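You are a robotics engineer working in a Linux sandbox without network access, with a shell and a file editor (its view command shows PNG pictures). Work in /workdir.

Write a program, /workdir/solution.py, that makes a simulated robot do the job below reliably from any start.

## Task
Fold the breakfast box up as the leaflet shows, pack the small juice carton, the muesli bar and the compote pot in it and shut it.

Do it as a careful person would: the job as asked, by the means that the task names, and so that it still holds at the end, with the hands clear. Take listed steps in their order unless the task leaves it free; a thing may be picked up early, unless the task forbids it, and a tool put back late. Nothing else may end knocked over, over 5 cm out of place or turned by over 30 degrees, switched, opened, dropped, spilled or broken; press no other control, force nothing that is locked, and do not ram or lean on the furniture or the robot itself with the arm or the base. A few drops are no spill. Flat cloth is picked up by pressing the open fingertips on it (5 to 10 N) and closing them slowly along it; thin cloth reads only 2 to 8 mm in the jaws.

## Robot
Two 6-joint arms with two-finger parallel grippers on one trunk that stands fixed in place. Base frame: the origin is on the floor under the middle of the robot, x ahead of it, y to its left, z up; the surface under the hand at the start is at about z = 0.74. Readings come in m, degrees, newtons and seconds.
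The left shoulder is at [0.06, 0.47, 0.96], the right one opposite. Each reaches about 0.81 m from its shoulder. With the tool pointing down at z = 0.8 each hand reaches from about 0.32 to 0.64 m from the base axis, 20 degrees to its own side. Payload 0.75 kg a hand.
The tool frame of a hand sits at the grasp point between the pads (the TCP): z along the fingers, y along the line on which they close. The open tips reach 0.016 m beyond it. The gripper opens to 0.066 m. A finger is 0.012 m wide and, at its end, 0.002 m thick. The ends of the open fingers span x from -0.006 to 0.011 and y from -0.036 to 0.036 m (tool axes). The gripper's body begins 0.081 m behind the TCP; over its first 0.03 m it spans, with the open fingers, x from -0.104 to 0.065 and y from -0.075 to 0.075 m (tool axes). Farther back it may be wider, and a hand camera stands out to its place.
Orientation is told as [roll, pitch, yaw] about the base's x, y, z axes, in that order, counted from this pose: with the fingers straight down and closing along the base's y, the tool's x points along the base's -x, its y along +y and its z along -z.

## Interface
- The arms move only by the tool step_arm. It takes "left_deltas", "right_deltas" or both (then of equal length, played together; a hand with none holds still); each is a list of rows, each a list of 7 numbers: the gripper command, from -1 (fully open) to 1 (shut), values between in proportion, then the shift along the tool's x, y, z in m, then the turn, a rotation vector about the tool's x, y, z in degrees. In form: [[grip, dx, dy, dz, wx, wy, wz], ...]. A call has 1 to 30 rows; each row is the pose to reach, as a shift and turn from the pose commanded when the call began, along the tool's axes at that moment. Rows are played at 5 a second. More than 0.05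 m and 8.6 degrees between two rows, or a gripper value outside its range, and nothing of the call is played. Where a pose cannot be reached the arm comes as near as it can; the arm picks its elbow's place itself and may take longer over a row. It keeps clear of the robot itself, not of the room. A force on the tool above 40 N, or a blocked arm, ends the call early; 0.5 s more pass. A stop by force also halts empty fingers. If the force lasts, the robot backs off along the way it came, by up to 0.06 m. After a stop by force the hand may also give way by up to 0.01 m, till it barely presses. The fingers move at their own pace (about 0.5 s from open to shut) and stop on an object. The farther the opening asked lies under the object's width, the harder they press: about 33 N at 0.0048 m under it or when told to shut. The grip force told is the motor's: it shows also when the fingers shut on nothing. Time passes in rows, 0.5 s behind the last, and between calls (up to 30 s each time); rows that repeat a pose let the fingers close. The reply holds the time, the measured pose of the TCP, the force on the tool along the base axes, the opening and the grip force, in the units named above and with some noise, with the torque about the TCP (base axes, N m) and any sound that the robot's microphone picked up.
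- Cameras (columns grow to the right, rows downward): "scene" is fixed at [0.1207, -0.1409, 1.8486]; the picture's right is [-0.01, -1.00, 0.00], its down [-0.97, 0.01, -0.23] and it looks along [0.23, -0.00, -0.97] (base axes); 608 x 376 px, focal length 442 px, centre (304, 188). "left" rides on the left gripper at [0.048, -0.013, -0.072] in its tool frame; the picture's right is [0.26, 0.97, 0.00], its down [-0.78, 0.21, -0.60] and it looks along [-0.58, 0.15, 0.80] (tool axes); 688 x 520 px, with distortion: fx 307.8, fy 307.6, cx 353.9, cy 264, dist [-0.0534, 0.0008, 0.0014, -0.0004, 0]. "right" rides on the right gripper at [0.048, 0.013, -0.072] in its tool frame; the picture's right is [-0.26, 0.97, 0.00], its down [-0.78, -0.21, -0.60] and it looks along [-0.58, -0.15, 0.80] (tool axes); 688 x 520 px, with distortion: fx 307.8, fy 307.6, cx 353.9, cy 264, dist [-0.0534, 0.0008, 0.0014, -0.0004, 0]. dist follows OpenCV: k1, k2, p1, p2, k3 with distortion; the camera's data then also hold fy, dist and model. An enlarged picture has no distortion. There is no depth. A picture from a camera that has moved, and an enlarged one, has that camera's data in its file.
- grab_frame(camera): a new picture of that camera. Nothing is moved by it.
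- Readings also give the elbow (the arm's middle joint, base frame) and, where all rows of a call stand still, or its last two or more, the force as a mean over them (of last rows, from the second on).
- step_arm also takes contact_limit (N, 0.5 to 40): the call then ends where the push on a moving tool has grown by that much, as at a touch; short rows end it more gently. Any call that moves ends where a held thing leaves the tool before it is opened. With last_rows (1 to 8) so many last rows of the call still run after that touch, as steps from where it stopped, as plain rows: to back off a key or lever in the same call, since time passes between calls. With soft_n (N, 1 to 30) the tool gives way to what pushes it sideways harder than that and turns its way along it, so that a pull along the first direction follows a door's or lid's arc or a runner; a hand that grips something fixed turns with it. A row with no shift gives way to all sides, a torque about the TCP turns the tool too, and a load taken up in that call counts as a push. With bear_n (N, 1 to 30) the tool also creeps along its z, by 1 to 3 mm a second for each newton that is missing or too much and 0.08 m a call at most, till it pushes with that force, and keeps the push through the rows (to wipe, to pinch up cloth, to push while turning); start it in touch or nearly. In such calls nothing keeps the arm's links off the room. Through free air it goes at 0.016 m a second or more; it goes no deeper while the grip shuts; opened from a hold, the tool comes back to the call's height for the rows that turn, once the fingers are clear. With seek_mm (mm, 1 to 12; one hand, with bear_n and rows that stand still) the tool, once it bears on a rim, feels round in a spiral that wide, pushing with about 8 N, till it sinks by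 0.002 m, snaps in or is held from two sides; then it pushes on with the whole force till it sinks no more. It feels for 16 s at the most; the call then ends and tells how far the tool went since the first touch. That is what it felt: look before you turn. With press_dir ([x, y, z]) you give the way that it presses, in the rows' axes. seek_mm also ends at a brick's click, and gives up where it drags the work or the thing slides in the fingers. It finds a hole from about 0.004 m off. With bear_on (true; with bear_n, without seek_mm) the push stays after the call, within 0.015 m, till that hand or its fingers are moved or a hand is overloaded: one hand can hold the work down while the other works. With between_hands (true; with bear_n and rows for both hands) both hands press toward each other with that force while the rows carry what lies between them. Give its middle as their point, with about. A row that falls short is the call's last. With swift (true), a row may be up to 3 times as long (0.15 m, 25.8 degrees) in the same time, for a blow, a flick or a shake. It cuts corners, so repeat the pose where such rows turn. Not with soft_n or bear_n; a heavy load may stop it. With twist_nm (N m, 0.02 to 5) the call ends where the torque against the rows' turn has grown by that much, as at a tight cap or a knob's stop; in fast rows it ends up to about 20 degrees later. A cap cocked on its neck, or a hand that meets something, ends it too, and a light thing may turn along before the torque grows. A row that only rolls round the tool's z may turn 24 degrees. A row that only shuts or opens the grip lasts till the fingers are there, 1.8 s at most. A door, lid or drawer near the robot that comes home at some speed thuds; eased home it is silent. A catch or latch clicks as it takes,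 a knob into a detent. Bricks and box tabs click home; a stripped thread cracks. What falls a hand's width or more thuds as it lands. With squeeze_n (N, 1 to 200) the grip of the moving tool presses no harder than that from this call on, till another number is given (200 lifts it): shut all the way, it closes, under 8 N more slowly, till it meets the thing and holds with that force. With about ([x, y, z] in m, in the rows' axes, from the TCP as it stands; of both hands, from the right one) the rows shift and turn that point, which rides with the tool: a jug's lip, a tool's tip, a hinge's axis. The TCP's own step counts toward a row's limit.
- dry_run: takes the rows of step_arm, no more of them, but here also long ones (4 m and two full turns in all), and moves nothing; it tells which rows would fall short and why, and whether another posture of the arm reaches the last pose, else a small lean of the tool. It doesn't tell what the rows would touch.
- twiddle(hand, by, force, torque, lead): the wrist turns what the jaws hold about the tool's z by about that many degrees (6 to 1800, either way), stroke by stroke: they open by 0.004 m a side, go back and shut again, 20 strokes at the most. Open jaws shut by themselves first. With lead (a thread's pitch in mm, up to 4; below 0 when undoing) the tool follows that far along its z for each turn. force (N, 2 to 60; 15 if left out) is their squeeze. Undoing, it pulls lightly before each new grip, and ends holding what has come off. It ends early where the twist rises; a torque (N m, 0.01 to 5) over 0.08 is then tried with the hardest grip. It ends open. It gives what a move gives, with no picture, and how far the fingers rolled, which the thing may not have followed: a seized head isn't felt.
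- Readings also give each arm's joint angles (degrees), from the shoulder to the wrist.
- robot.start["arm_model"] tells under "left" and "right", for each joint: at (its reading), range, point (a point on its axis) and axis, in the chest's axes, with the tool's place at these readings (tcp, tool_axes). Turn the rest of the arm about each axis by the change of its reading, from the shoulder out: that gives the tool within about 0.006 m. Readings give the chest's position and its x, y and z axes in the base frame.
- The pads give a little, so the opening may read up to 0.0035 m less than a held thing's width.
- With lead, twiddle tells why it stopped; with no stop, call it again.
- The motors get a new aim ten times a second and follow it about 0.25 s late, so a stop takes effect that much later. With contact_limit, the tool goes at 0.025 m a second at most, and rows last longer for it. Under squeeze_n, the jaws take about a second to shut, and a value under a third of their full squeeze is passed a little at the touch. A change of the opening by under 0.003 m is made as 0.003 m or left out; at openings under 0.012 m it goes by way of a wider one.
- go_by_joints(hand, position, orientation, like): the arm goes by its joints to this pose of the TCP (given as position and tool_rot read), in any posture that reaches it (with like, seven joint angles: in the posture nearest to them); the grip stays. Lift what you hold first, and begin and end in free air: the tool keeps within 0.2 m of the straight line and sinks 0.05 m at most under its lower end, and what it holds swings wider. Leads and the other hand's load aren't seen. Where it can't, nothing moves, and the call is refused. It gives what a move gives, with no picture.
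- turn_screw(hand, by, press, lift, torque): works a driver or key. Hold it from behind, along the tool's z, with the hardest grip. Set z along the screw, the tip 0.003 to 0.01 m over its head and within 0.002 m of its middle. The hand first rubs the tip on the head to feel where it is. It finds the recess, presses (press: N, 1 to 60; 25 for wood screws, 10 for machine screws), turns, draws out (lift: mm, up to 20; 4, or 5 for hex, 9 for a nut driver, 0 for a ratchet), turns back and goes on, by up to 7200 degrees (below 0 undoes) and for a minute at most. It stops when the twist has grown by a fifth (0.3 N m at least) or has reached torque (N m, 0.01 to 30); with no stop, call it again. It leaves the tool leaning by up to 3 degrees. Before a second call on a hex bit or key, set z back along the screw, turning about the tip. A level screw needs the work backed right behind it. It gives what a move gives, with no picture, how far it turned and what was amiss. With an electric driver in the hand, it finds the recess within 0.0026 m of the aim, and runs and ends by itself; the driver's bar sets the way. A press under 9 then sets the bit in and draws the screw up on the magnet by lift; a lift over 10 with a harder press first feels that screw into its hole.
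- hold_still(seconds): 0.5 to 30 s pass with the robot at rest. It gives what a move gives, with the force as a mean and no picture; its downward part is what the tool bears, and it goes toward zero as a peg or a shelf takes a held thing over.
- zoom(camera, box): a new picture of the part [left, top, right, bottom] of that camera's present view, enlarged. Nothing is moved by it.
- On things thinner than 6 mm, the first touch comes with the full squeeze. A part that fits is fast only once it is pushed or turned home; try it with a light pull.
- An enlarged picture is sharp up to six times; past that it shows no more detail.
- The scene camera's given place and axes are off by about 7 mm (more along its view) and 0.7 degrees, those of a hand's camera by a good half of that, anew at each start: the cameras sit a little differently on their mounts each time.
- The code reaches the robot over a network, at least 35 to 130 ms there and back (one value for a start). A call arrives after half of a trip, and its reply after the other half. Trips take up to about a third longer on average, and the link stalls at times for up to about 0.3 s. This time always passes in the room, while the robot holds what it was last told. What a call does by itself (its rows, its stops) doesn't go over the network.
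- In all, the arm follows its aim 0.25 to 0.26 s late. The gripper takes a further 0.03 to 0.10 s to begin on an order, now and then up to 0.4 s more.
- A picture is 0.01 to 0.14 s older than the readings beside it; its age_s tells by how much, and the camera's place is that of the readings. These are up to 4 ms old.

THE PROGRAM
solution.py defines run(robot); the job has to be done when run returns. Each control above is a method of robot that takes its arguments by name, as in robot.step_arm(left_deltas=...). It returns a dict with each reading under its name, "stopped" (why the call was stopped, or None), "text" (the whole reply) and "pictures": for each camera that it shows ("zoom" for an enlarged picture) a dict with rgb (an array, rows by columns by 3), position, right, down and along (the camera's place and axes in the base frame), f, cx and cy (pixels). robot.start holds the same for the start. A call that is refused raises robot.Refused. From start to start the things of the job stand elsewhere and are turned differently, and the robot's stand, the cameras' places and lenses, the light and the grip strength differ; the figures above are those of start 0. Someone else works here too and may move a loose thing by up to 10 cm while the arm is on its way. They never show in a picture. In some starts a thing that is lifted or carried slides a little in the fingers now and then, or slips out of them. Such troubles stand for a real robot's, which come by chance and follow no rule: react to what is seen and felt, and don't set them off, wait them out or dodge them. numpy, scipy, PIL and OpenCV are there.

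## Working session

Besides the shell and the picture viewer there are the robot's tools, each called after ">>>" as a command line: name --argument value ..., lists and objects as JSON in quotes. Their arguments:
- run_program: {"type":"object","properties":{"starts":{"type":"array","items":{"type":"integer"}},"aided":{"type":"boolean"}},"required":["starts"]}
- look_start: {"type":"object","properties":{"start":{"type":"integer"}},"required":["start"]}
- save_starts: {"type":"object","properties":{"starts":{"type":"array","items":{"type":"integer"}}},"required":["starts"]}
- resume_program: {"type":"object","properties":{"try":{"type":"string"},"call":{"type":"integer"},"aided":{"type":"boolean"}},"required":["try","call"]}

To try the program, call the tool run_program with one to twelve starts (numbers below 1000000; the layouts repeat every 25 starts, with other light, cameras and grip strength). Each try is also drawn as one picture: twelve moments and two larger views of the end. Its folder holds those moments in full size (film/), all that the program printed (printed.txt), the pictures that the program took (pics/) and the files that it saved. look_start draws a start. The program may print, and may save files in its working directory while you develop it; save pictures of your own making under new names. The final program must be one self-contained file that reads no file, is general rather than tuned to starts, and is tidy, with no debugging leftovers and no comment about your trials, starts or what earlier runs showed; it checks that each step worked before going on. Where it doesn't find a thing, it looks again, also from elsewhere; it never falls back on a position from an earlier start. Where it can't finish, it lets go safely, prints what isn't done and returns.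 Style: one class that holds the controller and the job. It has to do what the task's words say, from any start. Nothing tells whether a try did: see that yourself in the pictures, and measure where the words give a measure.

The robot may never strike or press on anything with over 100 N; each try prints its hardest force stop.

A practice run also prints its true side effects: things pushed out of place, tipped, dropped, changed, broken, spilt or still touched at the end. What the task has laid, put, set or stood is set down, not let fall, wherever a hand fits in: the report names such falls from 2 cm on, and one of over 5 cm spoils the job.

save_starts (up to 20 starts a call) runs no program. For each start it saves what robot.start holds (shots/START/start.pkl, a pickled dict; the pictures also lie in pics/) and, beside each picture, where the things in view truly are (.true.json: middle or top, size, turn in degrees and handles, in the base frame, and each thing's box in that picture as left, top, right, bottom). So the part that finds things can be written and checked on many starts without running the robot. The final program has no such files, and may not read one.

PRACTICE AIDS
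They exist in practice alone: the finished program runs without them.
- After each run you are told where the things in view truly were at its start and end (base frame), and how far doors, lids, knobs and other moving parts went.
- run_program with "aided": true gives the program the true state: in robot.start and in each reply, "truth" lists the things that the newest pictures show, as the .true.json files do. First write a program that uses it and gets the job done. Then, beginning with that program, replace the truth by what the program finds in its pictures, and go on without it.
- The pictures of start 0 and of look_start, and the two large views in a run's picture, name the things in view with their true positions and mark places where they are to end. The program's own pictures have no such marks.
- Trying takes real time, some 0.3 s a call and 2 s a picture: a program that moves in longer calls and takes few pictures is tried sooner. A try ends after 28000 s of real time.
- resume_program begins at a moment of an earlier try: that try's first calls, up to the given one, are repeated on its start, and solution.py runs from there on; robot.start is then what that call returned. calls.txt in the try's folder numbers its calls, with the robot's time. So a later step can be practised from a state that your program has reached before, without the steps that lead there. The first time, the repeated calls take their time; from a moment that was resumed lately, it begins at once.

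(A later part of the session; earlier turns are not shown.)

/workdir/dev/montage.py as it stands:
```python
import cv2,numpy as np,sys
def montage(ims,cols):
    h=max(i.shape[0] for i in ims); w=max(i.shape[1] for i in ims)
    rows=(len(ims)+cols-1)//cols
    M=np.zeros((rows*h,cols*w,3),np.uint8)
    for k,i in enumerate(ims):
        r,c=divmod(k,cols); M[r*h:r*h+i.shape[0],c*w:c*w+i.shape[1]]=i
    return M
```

```bash
cd /workdir; ls dev; wc -l dev/*.py; ls runs | tail -30
```

```text
__pycache__
a.png
base.py
cal1.pkl
cal1.py
cal2.py
ctl.py
fr.py
fr2.py
fr3.py
fr4.py
geo.py
m0.png
m1.png
m2.png
montage.py
ops.py
rect0.py
show.py
vis.py
  100 dev/base.py
   20 dev/cal1.py
   30 dev/cal2.py
  172 dev/ctl.py
   14 dev/fr.py
   19 dev/fr2.py
   14 dev/fr3.py
   12 dev/fr4.py
   72 dev/geo.py
    8 dev/montage.py
  113 dev/ops.py
   21 dev/rect0.py
   15 dev/show.py
  138 dev/vis.py
  748 total
003_start0
004_start0
005_start23
006_start23
007_start0
008_start14
009_start14
009_start4
010_start10
010_start14
011_start14
012_start14
013_start14
014_start14
015_start14
016_start14
017_start14
018_start14
019_start14
020_start14
021_start14
022_start14
023_start14
024_start14
025_start14
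```

```bash
cd /workdir; cat dev/base.py dev/ctl.py
```

```text
import time
import numpy as np
from scipy.spatial.transform import Rotation as Rot

DOWN = np.diag([-1.0, 1.0, -1.0])
def rpy_to_R(rpy): return Rot.from_euler('xyz', rpy, degrees=True).as_matrix() @ DOWN
def R_to_rpy(R): return Rot.from_matrix(R @ DOWN).as_euler('xyz', degrees=True)
def rv(v): return Rot.from_rotvec(v, degrees=True).as_matrix()
def logR(R): return Rot.from_matrix(R).as_rotvec(degrees=True)
np.set_printoptions(precision=4, suppress=True, linewidth=200)

class Bot:
    def __init__(s, robot):
        s.r = robot; s.last = robot.start
        s.cmd = {h: s.meas(h) for h in ('left', 'right')}
        s.grip = {h: 1 - 2 * min(s.last[h + '_width'] / 0.066, 1) for h in ('left', 'right')}
    def meas(s, h):
        return np.array(s.last[h + '_position']), rpy_to_R(s.last[h + '_tool_rot'])
    def rows(s, h, poses, grips):
        p0, R0 = s.cmd[h]
        return [[float(g)] + [float(v) for v in (p - p0) @ R0] + [float(v) for v in logR(R0.T @ R)] for (p, R), g in zip(poses, grips)]
    def play(s, paths, **kw):
        n = max(len(v) for v in paths.values())
        paths = {h: v + [v[-1]] * (n - len(v)) for h, v in paths.items()}
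        for i in range(0, n, 30):
            a = {h + '_deltas': s.rows(h, [x[:2] for x in v[i:i + 30]], [x[2] for x in v[i:i + 30]]) for h, v in paths.items()}
            s.last = s.r.step_arm(**a, **kw)
            for h, v in paths.items():
                s.cmd[h] = v[i:i + 30][-1][:2]; s.grip[h] = v[i:i + 30][-1][2]
            if s.last['stopped']:
                print('STOPPED', s.last['stopped'])
                for h in paths: s.cmd[h] = s.meas(h)
                break
        return s.last
    def line(s, h, p, R=None, g=None, step=0.03, ang=7.0, n=None, start=None):
        p0, R0 = start or s.cmd[h]
        p = np.array(p, float); R = R0 if R is None else R
        w = logR(R0.T @ R)
        n = n or max(1, int(np.ceil(max(np.linalg.norm(p - p0) / step, np.linalg.norm(w) / ang))))
        g = s.grip[h] if g is None else g
        return [(p0 + (p - p0) * k / n, R0 @ rv(w * k / n), g) for k in range(1, n + 1)]
    def move(s, h, p, R=None, g=None, step=0.03, ang=7.0, hold=0, **kw):
        path = s.line(h, p, R, g, step, ang)
        return s.play({h: path + [path[-1]] * hold}, **kw)
    def report(s, h, tag=''):
        p, R = s.meas(h); pc, Rc = s.cmd[h]
        print(tag, h, 't', s.last['time'], 'p', p, 'err mm', np.round((p - pc) * 1000, 1), 'rot err', np.round(logR(R @ Rc.T), 1), 'F', s.last[h + '_wrist_force'], 'q', s.last[h + '_joint angles'], 'w', s.last[h + '_width'])

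def project(c, P):
    A = np.array([c['right'], c['down'], c['along']]); q = (np.atleast_2d(P) - c['position']) @ A.T
    x, y = q[:, 0] / q[:, 2], q[:, 1] / q[:, 2]
    if c.get('dist') is not None:
        k1, k2, p1, p2, k3 = c['dist']; r = x * x + y * y; k = 1 + k1 * r + k2 * r * r + k3 * r ** 3
        x, y = x * k + 2 * p1 * x * y + p2 * (r + 2 * x * x), y * k + p1 * (r + 2 * y * y) + 2 * p2 * x * y
    return np.c_[c['f'] * x + c['cx'], c.get('fy', c['f']) * y + c['cy']]
def zoom_at(robot, c, name, P, half):
    u, v = project(c, P)[0]; H, W = c['rgb'].shape[:2]
    hw, hh = half, half * H / W
    u = np.clip(u, hw, W - hw); v = np.clip(v, hh, H - hh)
    return robot.zoom(camera=name, box=[int(u - hw), int(v - hh), int(u + hw), int(v + hh)])

L1, L2, L3 = 0.3059, 0.300, 0.1998
SIDE = {'left': -1.0, 'right': 1.0}
CT = np.array([[0, 0, 1.0], [0, 1, 0], [-1, 0, 0]])
QLIM = np.array([[-175, 175], [-104, 70], [2, 178], [-175, 175], [-105, 126], [-175, 175.]])
def Rx(a): a = np.radians(a); c, s = np.cos(a), np.sin(a); return np.array([[1, 0, 0], [0, c, -s], [0, s, c]])
def Ry(a): a = np.radians(a); c, s = np.cos(a), np.sin(a); return np.array([[c, 0, s], [0, 1, 0], [-s, 0, c]])
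def Rz(a): a = np.radians(a); c, s = np.cos(a), np.sin(a); return np.array([[c, -s, 0], [s, c, 0], [0, 0, 1]])
def shoulder(h): return np.array([0.06, -0.47 * SIDE[h], 0.96])
def fk(h, q, full=False):
    s = SIDE[h]; A = Rz(s * q[0])
    e = shoulder(h) + A @ Ry(q[1] + 11.31) @ [0, 0, L1]
    B = A @ Ry(q[1] + q[2] - 90); w = e + B[:, 0] * L2
    R = B @ Rx(s * q[3]) @ Ry(q[4]) @ Rx(s * q[5]) @ CT
    return (w + R[:, 2] * L3, R, e, w) if full else (w + R[:, 2] * L3, R)
def ik(h, p, R, near=None):
    s = SIDE[h]; w = p - R[:, 2] * L3 - shoulder(h)
    phi = np.degrees(np.arctan2(w[1], w[0])); r = np.hypot(w[0], w[1]); d = np.hypot(r, w[2])
    if d > L1 + L2 - 1e-4 or d < 0.05: return None
    up = np.degrees(np.arctan2(w[2], r))
    a1 = np.degrees(np.arccos((L1 ** 2 + d * d - L2 ** 2) / (2 * L1 * d))); a2 = np.degrees(np.arccos((L2 ** 2 + d * d - L1 ** 2) / (2 * L2 * d)))
    q2 = 90 - up - a1 - 11.31; b = a2 - up
    M = (Rz(phi) @ Ry(b)).T @ R @ CT.T
    q5 = np.degrees(np.arccos(np.clip(M[0, 0], -1, 1))); q4 = np.degrees(np.arctan2(M[1, 0], -M[2, 0])); q6 = np.degrees(np.arctan2(M[0, 1], M[0, 2]))
    wrap = lambda a: (a + 180) % 360 - 180
    sols = [np.array([s * phi, q2, b - q2 + 90, s * wrap(q4 + k), g * q5, s * wrap(q6 + k)]) for k, g in ((0, 1), (180, -1))]
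    if near is None: return sols[0]
    return min(sols, key=lambda q: np.abs(q - near).sum())
def q6(a): return np.array([a[0], a[1], a[3], a[4], a[5], a[6]])
def frame(z, y):
    z = np.array(z, float); z /= np.linalg.norm(z); y = np.array(y, float); y -= z * (y @ z); y /= np.linalg.norm(y)
    return np.c_[np.cross(y, z), y, z]
def angles(r):
    return {t['name'][14:].replace('left ', 'L').replace('right ', 'R'): round(t['now']) for t in r.get('truth', []) if 'now' in t and abs(t['now']) > 0.5}
def thing(r, name):
    return next((t for t in r['truth'] if t['name'] == name), None)
def jac(h, q, tip=np.zeros(3)):
    p, R, e, w = fk(h, q, True); s = SIDE[h]; S = shoulder(h); A = Rz(s * q[0]); B = A @ Ry(q[1] + q[2] - 90); p = p + R @ tip
    ax = [np.array([0, 0, s]), A[:, 1], A[:, 1], s * B[:, 0], (B @ Rx(s * q[3]))[:, 1], s * R[:, 2]]
    return np.array([np.r_[np.cross(a, p - c), a] for a, c in zip(ax, [S, S, e, w, w, w])]).T
import pickle, os
from vis import *
from scipy.optimize import least_squares
HANDS = ('left', 'right')
LAG = np.array([0.12, 0.73, 0.42, 0.19, 0.24, 0.16])
STIFF = np.array([86, 190, 190, 30, 80, 8.0])
TIP = np.array([0.003, 0.0, 0.016])
def sag(h, q):
    p, R, e, w = fk(h, q, True); S = shoulder(h); u = Rz(SIDE[h] * q[0])[:, 0]
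    ms = [(0.8, (S + 2 * e) / 3), (0.35, (e + w) / 2), (0.4, 0.2 * e + 0.8 * w), (0.8, w + 0.088 * R[:, 2] - 0.017 * R[:, 0])]
    return np.array([0, 1.42 * sum(m * (c - S) @ u for m, c in ms), 1.2 * sum(m * (c - e) @ u for m, c in ms[1:]), 0, 0, 0])
def grip_for(w): return float(np.clip(1 - 2 * w / 0.066, -1, 1))

class Ctl:
    def __init__(s, robot):
        s.r = robot; s.last = robot.start; s.calls = 0
        s.off = {h: np.zeros(6) for h in HANDS}; s.mount = {}; s.shots = []
        s.cmd = {}; s.goal = {}; s.dirn = {h: np.zeros(6) for h in HANDS}; s.grip = {h: -1.0 for h in HANDS}
        s.truth = {}
        for h in HANDS:
            if h + '_position' not in s.last: continue
            q = s.q_read(h); s.cmd[h] = fk(h, q - sag(h, q) * 0.5); s.goal[h] = q
            if h in robot.start.get('pictures', {}):
                p, R = fk(h, q); v = View(robot.start['pictures'][h]); s.mount[h] = (R.T @ (v.pos - p), R.T @ v.R)
        s.mount0 = dict(s.mount)
    def call(s, name, **kw):
        r = getattr(s.r, name)(**kw); s.calls += 1
        if 'left_position' in r: s.last = r
        for t in r.get('truth', []): s.truth[t['name']] = t
        return r
    def save(s, tag):
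        d = {k: v for k, v in s.__dict__.items() if k not in ('r', 'shots')}; d['last'] = {k: v for k, v in s.last.items() if k != 'pictures'}
        pickle.dump(d, open(f'{tag}.ck', 'wb')); print('CHECKPOINT', tag, 'call', s.calls)
    def load(s, path):
        import glob
        s.__dict__.update(pickle.load(open(glob.glob(f'/workdir/runs/{path}.ck')[0], 'rb')))
    def q_read(s, h):
        q = q6(s.last[h + '_joint angles']); r = ik(h, np.array(s.last[h + '_position']), rpy_to_R(s.last[h + '_tool_rot']), q)
        return q if r is None or np.abs(r - q).max() > 0.5 else r
    def pose(s, h):
        q = s.q_read(h); p, R = fk(h, q + s.off[h]); return p + R @ TIP, R
    def aim(s, h):
        p, R = fk(h, s.goal[h] + s.off[h]); return p + R @ TIP, R
    def force(s, h): return np.array(s.last[h + '_wrist_force'])
    def solve(s, h, tip, R, near):
        q = ik(h, tip - R @ TIP, R, near + s.off[h])
        if q is None: raise RuntimeError(f'{h} out of reach {tip}')
        q = q - s.off[h]
        if (q < QLIM[:, 0]).any() or (q > QLIM[:, 1]).any(): raise RuntimeError(f'{h} joint limit {q}')
        return q
    def line(s, h, tip, R=None, g=None, step=0.03, ang=7.0, n=None, start=None):
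        p0, R0 = start[:2] if start else s.aim(h)
        tip = np.array(tip, float); R = R0 if R is None else R; w = logR(R0.T @ R)
        n = n or max(1, int(np.ceil(max(np.linalg.norm(tip - p0) / step, np.linalg.norm(w) / ang))))
        g = (start[2] if start else s.grip[h]) if g is None else g
        return [(p0 + (tip - p0) * k / n, R0 @ rv(w * k / n), g) for k in range(1, n + 1)]
    def via(s, h, pts, **kw):
        path = []
        for w in pts: path += s.line(h, *w, start=path[-1] if path else None, **kw)
        return path
    def play(s, paths, push=None, way=None, **kw):
        n = max(len(v) for v in paths.values()); plan = {}
        for h, v in paths.items():
            q, d, out = s.goal[h], s.dirn[h], []; qm = s.q_read(h)
            for k, (tip, R, g) in enumerate(v + [v[-1]] * (n - len(v))):
                q1 = s.solve(h, tip, R, q); dq = q1 - (q if k or np.abs(qm - q).max() > 1.5 else qm)
                d = np.clip(np.where(dq * d < 0, 0, d) + dq / (0.5 * LAG + 0.05), -1, 1)
                q = q1; give = 0
                if push and h in push:
                    F = np.array(push[h], float); F = F if F.ndim == 1 else F[min(k, len(F) - 1)]
                    give = np.degrees(jac(h, q, TIP)[:3].T @ F / STIFF)
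                if way and h in way:
                    u = np.array(way[h], float); u = u if u.ndim == 1 else u[min(k, len(u) - 1)]
                    if u.any(): d = np.clip(np.degrees(np.linalg.solve(jac(h, q, TIP), np.r_[u / np.linalg.norm(u), 0, 0, 0])) * 0.005 / (0.5 * LAG + 0.05), -1, 1)
                out.append((fk(h, q - sag(h, q) + LAG * d + give), g, q, d))
            plan[h] = out
        # rows that are too long are halved
        k = 0
        while k < n:
            far = False
            for h, v in plan.items():
                a = v[k - 1][0] if k else s.cmd[h]; b = v[k][0]
                far |= np.linalg.norm(a[0] - b[0]) > 0.048 or np.linalg.norm(logR(a[1].T @ b[1])) > 8.4
            if far:
                for h, v in plan.items():
                    a = v[k - 1][0] if k else s.cmd[h]; b = v[k][0]
                    v.insert(k, (((a[0] + b[0]) / 2, a[1] @ rv(logR(a[1].T @ b[1]) / 2)),) + v[k][1:])
                n += 1
            else: k += 1
        for i in range(0, n, 30):
            a = {}
            for h, v in plan.items():
                p0, R0 = s.cmd[h]
                a[h + '_deltas'] = [[float(g)] + ((p - p0) @ R0).tolist() + logR(R0.T @ R).tolist() for (p, R), g, _, _ in v[i:i + 30]]
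            r = s.call('step_arm', **a, **kw); why = r['stopped']
            for h, v in plan.items():
                v = v[i:i + 30]
                if not why: s.cmd[h], s.grip[h], s.goal[h], s.dirn[h] = v[-1]; continue
                q = s.q_read(h); p, R = fk(h, q)
                row = min(int(why.split('row ')[1].split()[0].strip(':,')), len(v)) - 1 if 'row ' in why else len(v) - 1
                if 'on the row' in why:
                    pts = [s.cmd[h]] + [x[0] for x in v[:row + 1]]; best = None
                    for A, B in list(zip(pts[:-1], pts[1:]))[-1:]:
                        e = B[0] - A[0]; t = np.clip((p - A[0]) @ e / max(e @ e, 1e-12), 0, 1)
                        s.cmd[h] = (A[0] + t * e, A[1] @ rv(logR(A[1].T @ B[1]) * t))
                else: s.cmd[h] = (p, R)
                s.grip[h] = v[row][1]; s.goal[h] = q; s.dirn[h] = np.zeros(6)
            if why:
                if 'as much as was asked' not in why: print('STOPPED', why)
                return why
            if 'short' in r['text']: print('SHORT', [l for l in r['text'].split('\n') if 'short' in l])
    def move(s, h, tip, R=None, g=None, step=0.03, ang=7.0, hold=0, push=None, way=None, **kw):
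        path = s.line(h, tip, R, g, step, ang); return s.play({h: path + [path[-1]] * hold}, push=None if push is None else {h: push}, way=None if way is None else {h: way}, **kw)
    def sync(s, h):
        """Makes the commanded pose known."""
        p, R = s.cmd[h]; rpy = np.round(R_to_rpy(R), 3)
        s.call('go_by_joints', hand=h, position=p.tolist(), orientation=rpy.tolist(), like=s.last[h + '_joint angles']); s.cmd[h] = (p, rpy_to_R(rpy))
    def report(s, h, tag=''):
        p, R = s.pose(h); pc, Rc = s.aim(h)
        print(tag, h[0], 'tipB', np.round(s.toB(p), 1), 'err', np.round((p - pc) @ s.B * 1000, 1), 'rot', np.round(logR(R @ Rc.T), 1), 'F', np.round(s.force(h) @ s.B), 'w', s.last[h + '_width'])
    def W(s, x, y, z): return s.C + s.B @ np.array([x, y, z]) / 1000
    def toB(s, p): return (p - s.C) @ s.B * 1000
    def cam_pose(s, h, q, off=None, mount=None):
        p, R = fk(h, q + (s.off[h] if off is None else off)); pc, Rc = mount or s.mount[h]
        return p + R @ pc, R @ Rc
    def look(s, h):
        v = View(s.call('grab_frame', camera=h)['pictures'][h])
        if h != 'scene':
            v.q = s.q_read(h); v.hand = h; v.pos, v.R = s.cam_pose(h, v.q)
            v.mask = finger_mask(v, s.mount[h][1], s.mount[h][0], s.last[h + '_width'], grow=14)
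        return v
    def calib_shot(s, h):
        v = s.look(h); best = None
        for radii in ((12, 6, 3, 3), (40, 24, 12, 6, 3, 3), (70, 40, 24, 12, 6, 3, 3)):
            f = fit_flat(v, v.R.T @ s.B, v.R.T @ (s.C - v.pos), v.mask, radii)
            if f and (best is None or f['n'] > best['n']): best = f
            if f and f['n'] > 0.85 * f['seen']: break
        f = best
        if f and f['n'] > 60 and f['n'] > 0.65 * f['seen']: s.shots.append((h, v.q, f)); s.calib_fit()
        else: print('bad shot', h, f and (f['n'], f['seen']))
    def calib_fit(s, verbose=False):
        def parts(x):
            off = {h: x[12 * i:12 * i + 6] for i, h in enumerate(HANDS)}
            mount = {h: (s.mount0[h][0] + x[12 * i + 6:12 * i + 9] / 1000, rv(x[12 * i + 9:12 * i + 12]) @ s.mount0[h][1]) for i, h in enumerate(HANDS)}
            return off, mount, np.array([x[24], x[25], 740]) / 1000, Rz(x[26])
        Ls = [np.linalg.cholesky(np.linalg.inv(np.linalg.inv(f['H']) + np.diag([0.0004 ** 2] * 3 + [0.0015 ** 2] * 3))).T for _, _, f in s.shots]
        def resid(x):
            off, mount, C, B = parts(x); o = []
            for (h, q, f), L in zip(s.shots, Ls):
                pc, Rc = s.cam_pose(h, q, off[h], mount[h]); Rb, tb = Rc.T @ B, Rc.T @ (C - pc); D = Rb @ f['R'].T
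                o.append(L @ np.r_[D @ (f['c0'] - f['t']) + tb - f['c0'], np.radians(logR(D))])
            return np.r_[np.ravel(o), x[:24] / np.tile([1.2, 0.8, 0.8, 3, 1.5, 3, 4, 4, 4, 0.35, 0.35, 0.35], 2), (x[24:] - s.guess) / [15, 15, 2]]
        if not hasattr(s, 'x'): s.guess = np.r_[s.C[:2] * 1000, np.degrees(np.arctan2(s.B[1, 0], s.B[0, 0]))]; s.x = np.r_[np.zeros(24), s.guess]
        r = least_squares(resid, s.x, loss='soft_l1', f_scale=2); s.x = r.x; s.off, s.mount, s.C, s.B = parts(r.x)
        if verbose: print('calib', r.x.round(1), 'res', np.abs(r.fun[:-27]).reshape(-1, 6).max(1).round(1))
    def calibrate(s):
        park = {'left': [0.33, 0.36, 0.98], 'right': [0.33, -0.42, 0.98]}
        s.play({h: s.line(h, park[h], DOWN) for h in HANDS})
        for h in HANDS: s.sync(h)
        for h in HANDS:
            sd = SIDE[h]
            for x, y, z, roll, pitch, yaw in [(0.38, 0.14, 0.89, 10, 0, 0), (0.36, 0.16, 0.85, 40, -10, -20), (0.33, 0.08, 0.85, 25, -15, 30), (0.36, 0.10, 0.86, 5, 5, 90), (0.40, 0.02, 0.85, 40, -15, 70), (0.42, 0.1, 0.84, 20, 10, 0)]:
                s.move(h, [x, s.C[1] - sd * y, z], Rx(sd * roll) @ Ry(pitch) @ Rz(sd * yaw) @ DOWN, hold=1); s.calib_shot(h)
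            s.move(h, park[h], DOWN)
        s.calib_fit(True)
    def ang(s):
        return {n[14:].replace('left ', 'L').replace('right ', 'R'): round(t["now"], 1) for n, t in s.truth.items() if 'now' in t and abs(t['now']) > 0.5}
    def peek(s, tag, cams=('scene',)):
        s.truth = {}
        for c in cams: s.call('grab_frame', camera=c)
        t = s.truth.get('breakfast box')
        print(tag, s.ang(), t and (np.round(s.toB(np.array(t['centre']))).tolist(), t['yaw'], t['tilt']))
```

```bash
cd /workdir; cat dev/geo.py dev/ops.py; cat solution.py
```

```text
"""Clearance checks and a plain renderer (dev only)."""
from vis import *
from scipy.spatial import ConvexHull, cKDTree
TIP = np.array([0.003, 0.0, 0.016])
def _box(x0, x1, y0, y1, s0, s1): return np.array([[x, y, 16 - s] for x in (x0, x1) for y in (y0, y1) for s in (s0, s1)]) / 1000
def hand_parts(width):
    P = {}
    for s, n in ((1, 'f+'), (-1, 'f-')):
        rings = [(0, -3, 8.5, 2), (54, -29, 17.5, 24), (68, -37, 25, 25), (92, -28, 24, 25)]
        for a, b, t in ((0, 1, ''), (1, 3, 'b')):
            P[n + t] = np.array([[x, s * (width * 500 + y), 16 - z] for z, x0, x1, th in rings[a:b + 1] for x in (x0, x1) for y in (0, th)]) / 1000
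    P['rail'] = _box(-20, 20, -75, 75, 92, 120); P['cam'] = _box(25, 65, -26, 26, 88, 115); P['d405'] = _box(-104, -55, -22, 22, 100, 145)
    P['mount'] = _box(-60, -20, -15, 15, 115, 150); P['body'] = _box(-30, 30, -35, 35, 120, 215)
    return P
def surface(V, step=0.005):
    H = ConvexHull(V); out = []
    for t in H.simplices:
        a, b, c = V[t]; n = int(max(np.linalg.norm(a - b), np.linalg.norm(a - c), np.linalg.norm(b - c)) / step) + 1
        u, v = np.meshgrid(np.linspace(0, 1, n + 1), np.linspace(0, 1, n + 1)); m = u + v <= 1.0001
        out.append(a + u[m, None] * (b - a) + v[m, None] * (c - a))
    out = np.vstack(out); return out[np.unique(np.round(out / step * 2), axis=0, return_index=True)[1]]
_cache = {}
def cloud(width):
    k = round(width, 3)
    if k not in _cache: _cache[k] = {n: surface(V, 0.003 if n[0] == 'f' else 0.006) for n, V in hand_parts(width).items()}
    return _cache[k]
def poly_dist(q, poly):
    a = poly[:, :2]; b = np.roll(a, -1, 0); e = b - a; d = q[:, None, :2] - a
    t = np.clip((d * e).sum(2) / (e * e).sum(1), 0, 1); r = np.linalg.norm(d - t[..., None] * e, axis=2).min(1)
    cr = e[:, 0] * d[..., 1] - e[:, 1] * d[..., 0]; r[(cr >= 0).all(1) | (cr <= 0).all(1)] = 0
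    return np.hypot(r, q[:, 2]) - T / 2
def clear(C, B, ang, hands, lim=12):
    """hands: {h: (tip, R, width)} -> {text: mm}"""
    F = panel_frames(ang); out = {}; W = {}
    for h, (tip, R, w) in hands.items():
        W[h] = []
        for n, P in cloud(w).items():
            P = (P - TIP) @ R.T + tip; W[h].append(P); nm = h[0] + '.' + n
            if n not in ('f+', 'f-'): out[nm + '|table'] = P[:, 2].min() - 0.74
            out[nm + '|plate'] = np.hypot(np.maximum(P[:, 0] - 0.172, 0), np.maximum(np.abs(P[:, 2] - 0.815) - 0.02, 0)).min()
            out[nm + '|leaf'] = (0.56 + 0.4 * (P[:, 2] - 0.74) - P[:, 0]).min()
            Pb = (P - C) @ B
            for pn, (Rp, tp) in F.items():
                q = (Pb - tp) @ Rp
                if np.abs(q[:, 2]).min() < 0.02: out[nm + '|' + pn] = poly_dist(q[np.abs(q[:, 2]) < 0.02], PANELS[pn][3]).min()
        q = ik(h, tip - R @ TIP, R)
        if q is None: out[h + ' REACH'] = -1
        elif (q < QLIM[:, 0] + 5).any() or (q > QLIM[:, 1] - 5).any() or q[2] < 15 or abs(q[4]) < 10: out[h + ' LIM ' + str(q.round())] = -1
    if len(W) == 2: out['hands'] = cKDTree(np.vstack(W['left'])).query(np.vstack(W['right'])[::3])[0].min() - 0.02
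    return {k: round(v * 1000) for k, v in out.items() if v * 1000 < lim}
def render(C, B, ang, hands, az=-60, el=25, size=(420, 330), scale=750, extra=(), text=''):
    """Orthographic z-buffer view; az: where the eye is, in the box frame (-90 = robot)."""
    a, e = np.radians([az, el]); back = B @ [np.cos(a) * np.cos(e), np.sin(a) * np.cos(e), np.sin(e)]; right = B @ [-np.sin(a), np.cos(a), 0]; up = np.cross(back, right)
    M = np.array([right, -up, back]); O = C + [0, 0, 0.08]; faces = []
    for n, (Rp, tp) in panel_frames(ang).items(): faces.append(((PANELS[n][3] @ Rp.T + tp) @ B.T + C, (150, 200, 225)))
    solids = [(V, (120, 120, 120)) for V in extra]
    for h, (tip, R, w) in hands.items(): solids += [((V - TIP) @ R.T + tip, (230, 140, 90) if h == 'left' else (110, 110, 230)) for V in hand_parts(w).values()]
    for V, col in solids: faces += [(V[t], col) for t in ConvexHull(V).simplices]
    im = np.full((size[1], size[0], 3), 60, np.uint8); zb = np.full(size[::-1], -9.0); ids = np.zeros(size[::-1]); yy, xx = np.mgrid[:size[1], :size[0]]
    for i, (V, col) in enumerate(faces):
        Q = (V - O) @ M.T * scale + [size[0] / 2, size[1] / 2, 0]; n = np.cross(Q - Q.mean(0), np.roll(Q, -1, 0) - Q.mean(0)).sum(0); n /= np.linalg.norm(n) + 1e-12
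        if abs(n[2]) < 1e-3: continue
        m = np.zeros(size[::-1], np.uint8); cv2.fillPoly(m, [(Q[:, :2] * 16).round().astype(np.int32)], 1, shift=4)
        z = np.clip((n @ Q[0] - n[0] * xx - n[1] * yy) / n[2], Q[:, 2].min(), Q[:, 2].max()) / scale; m = (m > 0) & (z > zb); zb[m] = z[m]; ids[m] = i + 1 if i < 17 else 0
        im[m] = np.array(col) * (0.45 + 0.55 * abs(n @ [0.3, -0.6, 0.74]))
    im[(ids != np.roll(ids, 1, 0)) | (ids != np.roll(ids, 1, 1))] = 0
    cv2.putText(im, text, (3, 14), 0, 0.45, (0, 255, 255), 1); return im
def tool(h, B, az, pitch, roll=0):
    """The tool comes from its own side (az > 0: from the front) at this elevation; roll 0: camera on top, 90: camera to the back."""
    R = Rz(-az) @ Ry(-pitch) @ np.array([[0, 0, -1], [0, 1, 0], [1, 0, 0.]]) @ Rz(roll)
    if h == 'left': R = np.diag([-1, 1, 1.]) @ R @ np.diag([1, -1, 1.])
    return B @ R
from ctl import *
from geo import tool, clear, render
from montage import montage
Z = np.array([0, 0, 1.0]); OTHER = {'left': 'right', 'right': 'left'}
SHORT = {'front wall': 'front', 'back wall': 'back', 'lid': 'lid', 'tuck flap': 'tuck'}
for a, b in (('left', 'L'), ('right', 'R')):
    SHORT.update({f'{a} front ear': b + 'fear', f'{a} back ear': b + 'bear', f'{a} lid wing': b + 'wing', f'{a} outer wall': b + 'out', f'{a} wall top': b + 'top', f'{a} inner wall': b + 'in'})
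class Ops(Ctl):
    known = {}
    def call(s, name, **kw):
        r = super().call(name, **kw)
        if not s.known: s.known = {}; s.frames = []
        for t in r.get('truth', []):
            if 'now' in t: s.known[SHORT[t['name'][14:]]] = t['now']
        if r.get('sound'): print('SOUND', r['sound'])
        return r
    def A(s): return {k: round(v) for k, v in s.known.items() if abs(v) > 0.9}
    def see(s):
        """Truth of all parts."""
        s.truth = {}
        c = s.call('grab_frame', camera='scene')['pictures']['scene']
        for h in HANDS:
            if len(s.truth) < 21: s.call('grab_frame', camera=h)
        for P in ((0, 200, 100), (160, 0, 30), (-160, 0, 30)):
            if len(s.truth) < 21:
                r = zoom_at(s.r, c, 'scene', s.W(*P), 60); s.calls += 1
                for t in r['truth']:
                    s.truth[t['name']] = t
                    if 'now' in t: s.known[SHORT[t['name'][14:]]] = t['now']
    def locate(s):
        s.see(); F = panel_frames(s.known); a, b = [], []
        t = s.truth['breakfast box']; C = np.r_[t['centre'][:2], 0.74]; yaw = t['yaw']
        for n, t in s.truth.items():
            if 'now' in t:
                k = SHORT[n[14:]]; R, p = F[k]; V = PANELS[k][3]; a.append((R @ ((V.min(0) + V.max(0)) / 2) + p)[:2]); b.append(t['centre'][:2])
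        a, b = np.array(a), np.array(b)
        f = lambda x: np.r_[(a @ Rz(x[2])[:2, :2].T + x[:2] - b).ravel() / 0.001, (x[:2] - C[:2]) / 0.0004, (x[2] - yaw) / 0.4]
        x = least_squares(f, np.r_[C[:2], yaw], loss='soft_l1').x; s.C = np.r_[x[:2], 0.74]; s.B = Rz(x[2])
        print('box', x.round(4), 'tilt', s.truth['breakfast box']['tilt'], s.A())
    def snap(s, tag, hands=HANDS, az=-35, el=25):
        H = {h: s.pose(h) + (s.last[h + '_width'],) for h in HANDS}
        print(tag, *[f"{h[0]}{s.toB(H[h][0]).round().astype(int)}F{(s.force(h) @ s.B).round().astype(int)}" for h in hands], s.A())
        s.frames.append(render(s.C, s.B, s.known, H, az=az, el=el, text=str(tag), size=(330, 270), scale=640)); cv2.imwrite('/workdir/dev/a.png', montage(s.frames[-12:], 4))
    def save(s, tag):
        f, s.frames = s.frames, []; super().save(tag); s.frames = f
    def P(s, h, X, Y, z): return s.W(SIDE[h] * X, Y, z)
    def V(s, h, X, Y, z): return s.B @ [SIDE[h] * X, Y, z]
    def T(s, h, az, pitch, roll=0): return tool(h, s.B, az, pitch, roll)
    def path(s, h, pts, **kw):
        """pts: (X, Y, z[, az, pitch, roll[, opening mm]]) in the hand's own half of the box frame."""
        return s.via(h, [(s.P(h, *w[:3]), s.T(h, *w[3:6]) if len(w) > 3 else None, grip_for(w[6] / 1000) if len(w) > 6 else None) for w in pts], **kw)
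    def go(s, h, *pts, step=0.03, ang=7.0, hold=0, push=None, way=None, **kw):
        p = s.path(h, pts, step=step, ang=ang)
        return s.play({h: p + p[-1:] * hold}, push=None if push is None else {h: push}, way=None if way is None else {h: way}, **kw)
    def arc(s, h, tip, R, g=None, height=0.87):
        """Up, over by the joints, and down."""
        p0, R0 = s.aim(h); g = s.grip[h] if g is None else g
        path = s.line(h, np.r_[p0[:2], height]) if p0[2] < height - 0.002 else []
        a = s.solve(h, *(path[-1][:2] if path else (p0, R0)), s.goal[h]); top = np.r_[tip[:2], max(height, tip[2])]
        b = ik(h, top - R @ TIP, R)
        if b is None: raise RuntimeError(f'{h} out of reach {top}')
        b = b - s.off[h]; n = int(np.abs((b - a) / [4, 4, 5, 6, 6, 7]).max()) + 1
        for k in range(1, n + 1):
            p, Rk = fk(h, a + (b - a) * k / n + s.off[h]); p = p + Rk @ TIP; p[2] = max(p[2], height); path.append((p, Rk, g))
        if top[2] > tip[2]: path += s.line(h, tip, R, g, start=path[-1])
        return path
    def fly(s, h, X, Y, z, az, pitch, roll=0, w=None, height=0.87):
        return s.play({h: s.arc(h, s.P(h, X, Y, z), s.T(h, az, pitch, roll), None if w is None else grip_for(w / 1000), height)})
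    def press(s, h, X, Y, force=14):
        s.go(h, (X, Y, 8), step=0.015); s.go(h, (X, Y, 2), push=[0, 0, -force], way=-Z)
    def rise(s, h, dz=0.03): s.move(h, s.pose(h)[0] + [0, 0, dz], step=0.015)
    def flick(s, h, X, Y, L, top=36, turn=0.5):
        n = s.V(h, 1, 0, 0); ax = np.cross(n, Z); R0 = s.T(h, 0, 90, -90); c = n @ R0 * -0.002; S, D, N = 9, 4, 5
        P = lambda x, y, z, R=R0: s.P(h, x, y, z) - R @ c
        def tip(): p, R = s.pose(h); return s.toB(p + R @ c) * [SIDE[h], 1, 1]
        s.move(h, P(X + 6, Y, 7), R0, g=1, step=0.015)
        s.move(h, P(X + 5, Y, 1), push=[0, 0, -3], way=-Z); t0 = tip(); z0 = t0[2]
        s.play({h: [(P(X - 2, Y, z0), R0, 1)] * 2}, push={h: [-S / 2 * n - D * Z, -S * n - D * Z]}, way={h: -n}); t1 = tip(); x1, y1 = t1[:2]
        path, F = [], []
        for th in np.linspace(0, top, 7):
            t = np.radians(th); R = rv(turn * th * ax) @ R0
            path.append((P(x1 - L * (1 - np.cos(t)), y1, z0 + L * np.sin(t), R), R, 1)); F.append(-N * (n * np.cos(t) + Z * np.sin(t)) - (2 * Z if th == 0 else 0))
        s.play({h: path}, push={h: F}, way={h: [-n, [0, 0, 0]]}); a = s.A(); t2 = tip()
        s.move(h, P(X + 14, Y, t2[2] + 4), R0); print('flick', t0.round(1), t1.round(1), t2.round(1), a, '->', s.A())
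    def carry(s, h, name, to, yaw_to):
        t = s.truth[name]; c = np.array(t['centre']); best = None
        for yaw in ([t['yaw'], t['yaw'] + 180] if 'pot' not in name else np.arange(0, 360, 10)):
            for tilt in (0, -15, 15, -30, 30, -40, 40):
                R = Rz(yaw) @ Ry(tilt) @ DOWN; q = ik(h, c + [0, 0, 0.06], R)
                if q is None or q[2] < 25 or abs(q[5]) > 140: continue
                cost = abs(tilt) + abs(q[5]) * 0.1 + abs(q[3]) * 0.2
                if best is None or cost < best[0]: best = (cost, R, yaw, tilt)
        _, R, yaw, tilt = best; z = 0.749 if 'bar' not in name else 0.745
        tip = np.r_[c[:2], z] + R[:, 2] * [1, 1, 0] * 0.012
        s.play({h: s.arc(h, tip + [0, 0, 0.05], R, -1)}); s.move(h, tip, step=0.015); s.move(h, tip, g=1, hold=4, squeeze_n=8)
        print('grip', name, tilt, s.last[h + '_width'], s.last[h + '_grasp_force'])
        R2 = min((Rz(yaw_to + k) @ Ry(tilt) @ DOWN for k in (0, 180)), key=lambda R: abs(ik(h, np.r_[to, z], R)[5]))
        tip2 = np.r_[to, z] + R2[:, 2] * [1, 1, 0] * 0.012
        s.play({h: s.arc(h, tip2 + [0, 0, 0.015], R2, height=0.83)}); s.move(h, tip2, step=0.008); s.move(h, tip2, g=-1, hold=2); s.rise(h, 0.08)
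    def drag(s, h, X, Y, C, yaw, pitch=75):
        """Both open tips press on the blank and take it to (C, yaw)."""
        s.fly(h, X, Y, 30, 0, pitch, 0, 66); s.press(h, X, Y); p0, R0 = s.pose(h); R0 = s.aim(h)[1]
        y0 = np.degrees(np.arctan2(s.B[1, 0], s.B[0, 0])); d = (yaw - y0 + 180) % 360 - 180; C = np.r_[C, 0.74]
        n = int(max(np.linalg.norm(C - s.C) / 0.012, abs(d) / 4)) + 1; Rm = s.pose(h)[1]
        path = [(s.C + (C - s.C) * k / n + Rz(d * k / n) @ (p0 - s.C), Rz(d * k / n) @ R0, -1) for k in range(1, n + 1)]
        u = path[-1][0] - path[-2][0] if n > 1 else path[0][0] - p0; u /= np.linalg.norm(u)
        s.play({h: path}, push={h: 4 * u - 11 * Z}); p, R, _ = path[-1]; pa, Ra = p, R
        for _ in range(3):
            e = (p - s.pose(h)[0]) * [1, 1, 0]; w = logR(Rz(d) @ Rm @ s.pose(h)[1].T)[2]; print('drag err', (e * 1000).round(1), round(w, 1))
            if np.linalg.norm(e) < 0.003 and abs(w) < 1: break
            pa = pa + e; Ra = Rz(w) @ Ra; s.move(h, pa, Ra, push=4 * u - 11 * Z)
        s.move(h, s.pose(h)[0], R, push=-3 * Z, way=Z)
        s.rise(h); s.C, s.B = C, Rz(yaw)
import sys; sys.path.insert(0,'/workdir/dev')
from ops import *
def run(robot):
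    s=Ops(robot); s.load('022*/A'); g,h='left','right'
    X,Y,L=158.3,82,54.8
    s.fly(g,60,Y,30,0,70,0,0); s.go(g,(60,Y,9),step=0.015); s.go(g,(60,Y,4.5),push=[0,0,-18],way=-Z)
    s.fly(h,X+5,Y,40,0,90,-90,0); s.locate(); s.call('grab_frame',camera=h)
    n=s.V(h,1,0,0); ax=np.cross(n,Z); Rv=s.T(h,0,90,-90); e=n@Rv
    for face,N,sg in [(f,N,sg) for f in ('in','out') for N in (2.5,5,9) for sg in (1,-1)]:
        S,D=9,4
        R0,c,grip=(rv(-5*ax)@Rv,e*0.02,grip_for(0.04)) if face=='in' else (Rv,-e*0.002,1)
        P=lambda x,y,z,R=R0: s.P(h,x,y,z)-R@c
        def tip(): p,R=s.pose(h); return s.toB(p+R@c)
        s.move(h,P(X+6,Y,25),R0,g=grip,hold=2); s.move(h,P(X+6,Y,7),step=0.015)
        s.move(h,P(X+5,Y,1),push=[0,0,-3],way=-Z); t0=tip(); z0=t0[2]
        s.play({h:[(P(X-2,Y,z0),R0,grip)]*2},push={h:[-S/2*n-D*Z,-S*n-D*Z]},way={h:-n}); t1=tip(); x1,y1=t1[:2]
        s.play({h:[(P(x1-z*z/2/L,y1,z0+z),R0,grip) for z in (0,5,10)]},push={h:[-N*n-2*Z,-N*n,-N*n-N*0.17*Z]},way={h:[-n,[0,0,0]]})
        out=[f"{tip()[2]-z0:.1f}/{s.known['Rbear']}"]; 
        for a in (5,10,15,20,25,30):
            if s.known['Rbear']<3: break
            R=rv(sg*a*ax)@R0; s.move(h,P(x1-1,y1,z0+10,R),R,push=-N*n-N*0.17*Z); t=tip(); out.append(f"{sg*a}:{t[0]-x1:.1f},{t[2]-z0:.1f}/{s.known['Rbear']}")
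        print(face,N,t1.round(1),*out)
        s.move(h,P(X+10,Y,25),R0); s.move(h,P(X-10,Y,25),Rv); s.move(h,P(X-10,Y,2.5),step=0.02,hold=1); s.move(h,P(X-10,Y,25))
```

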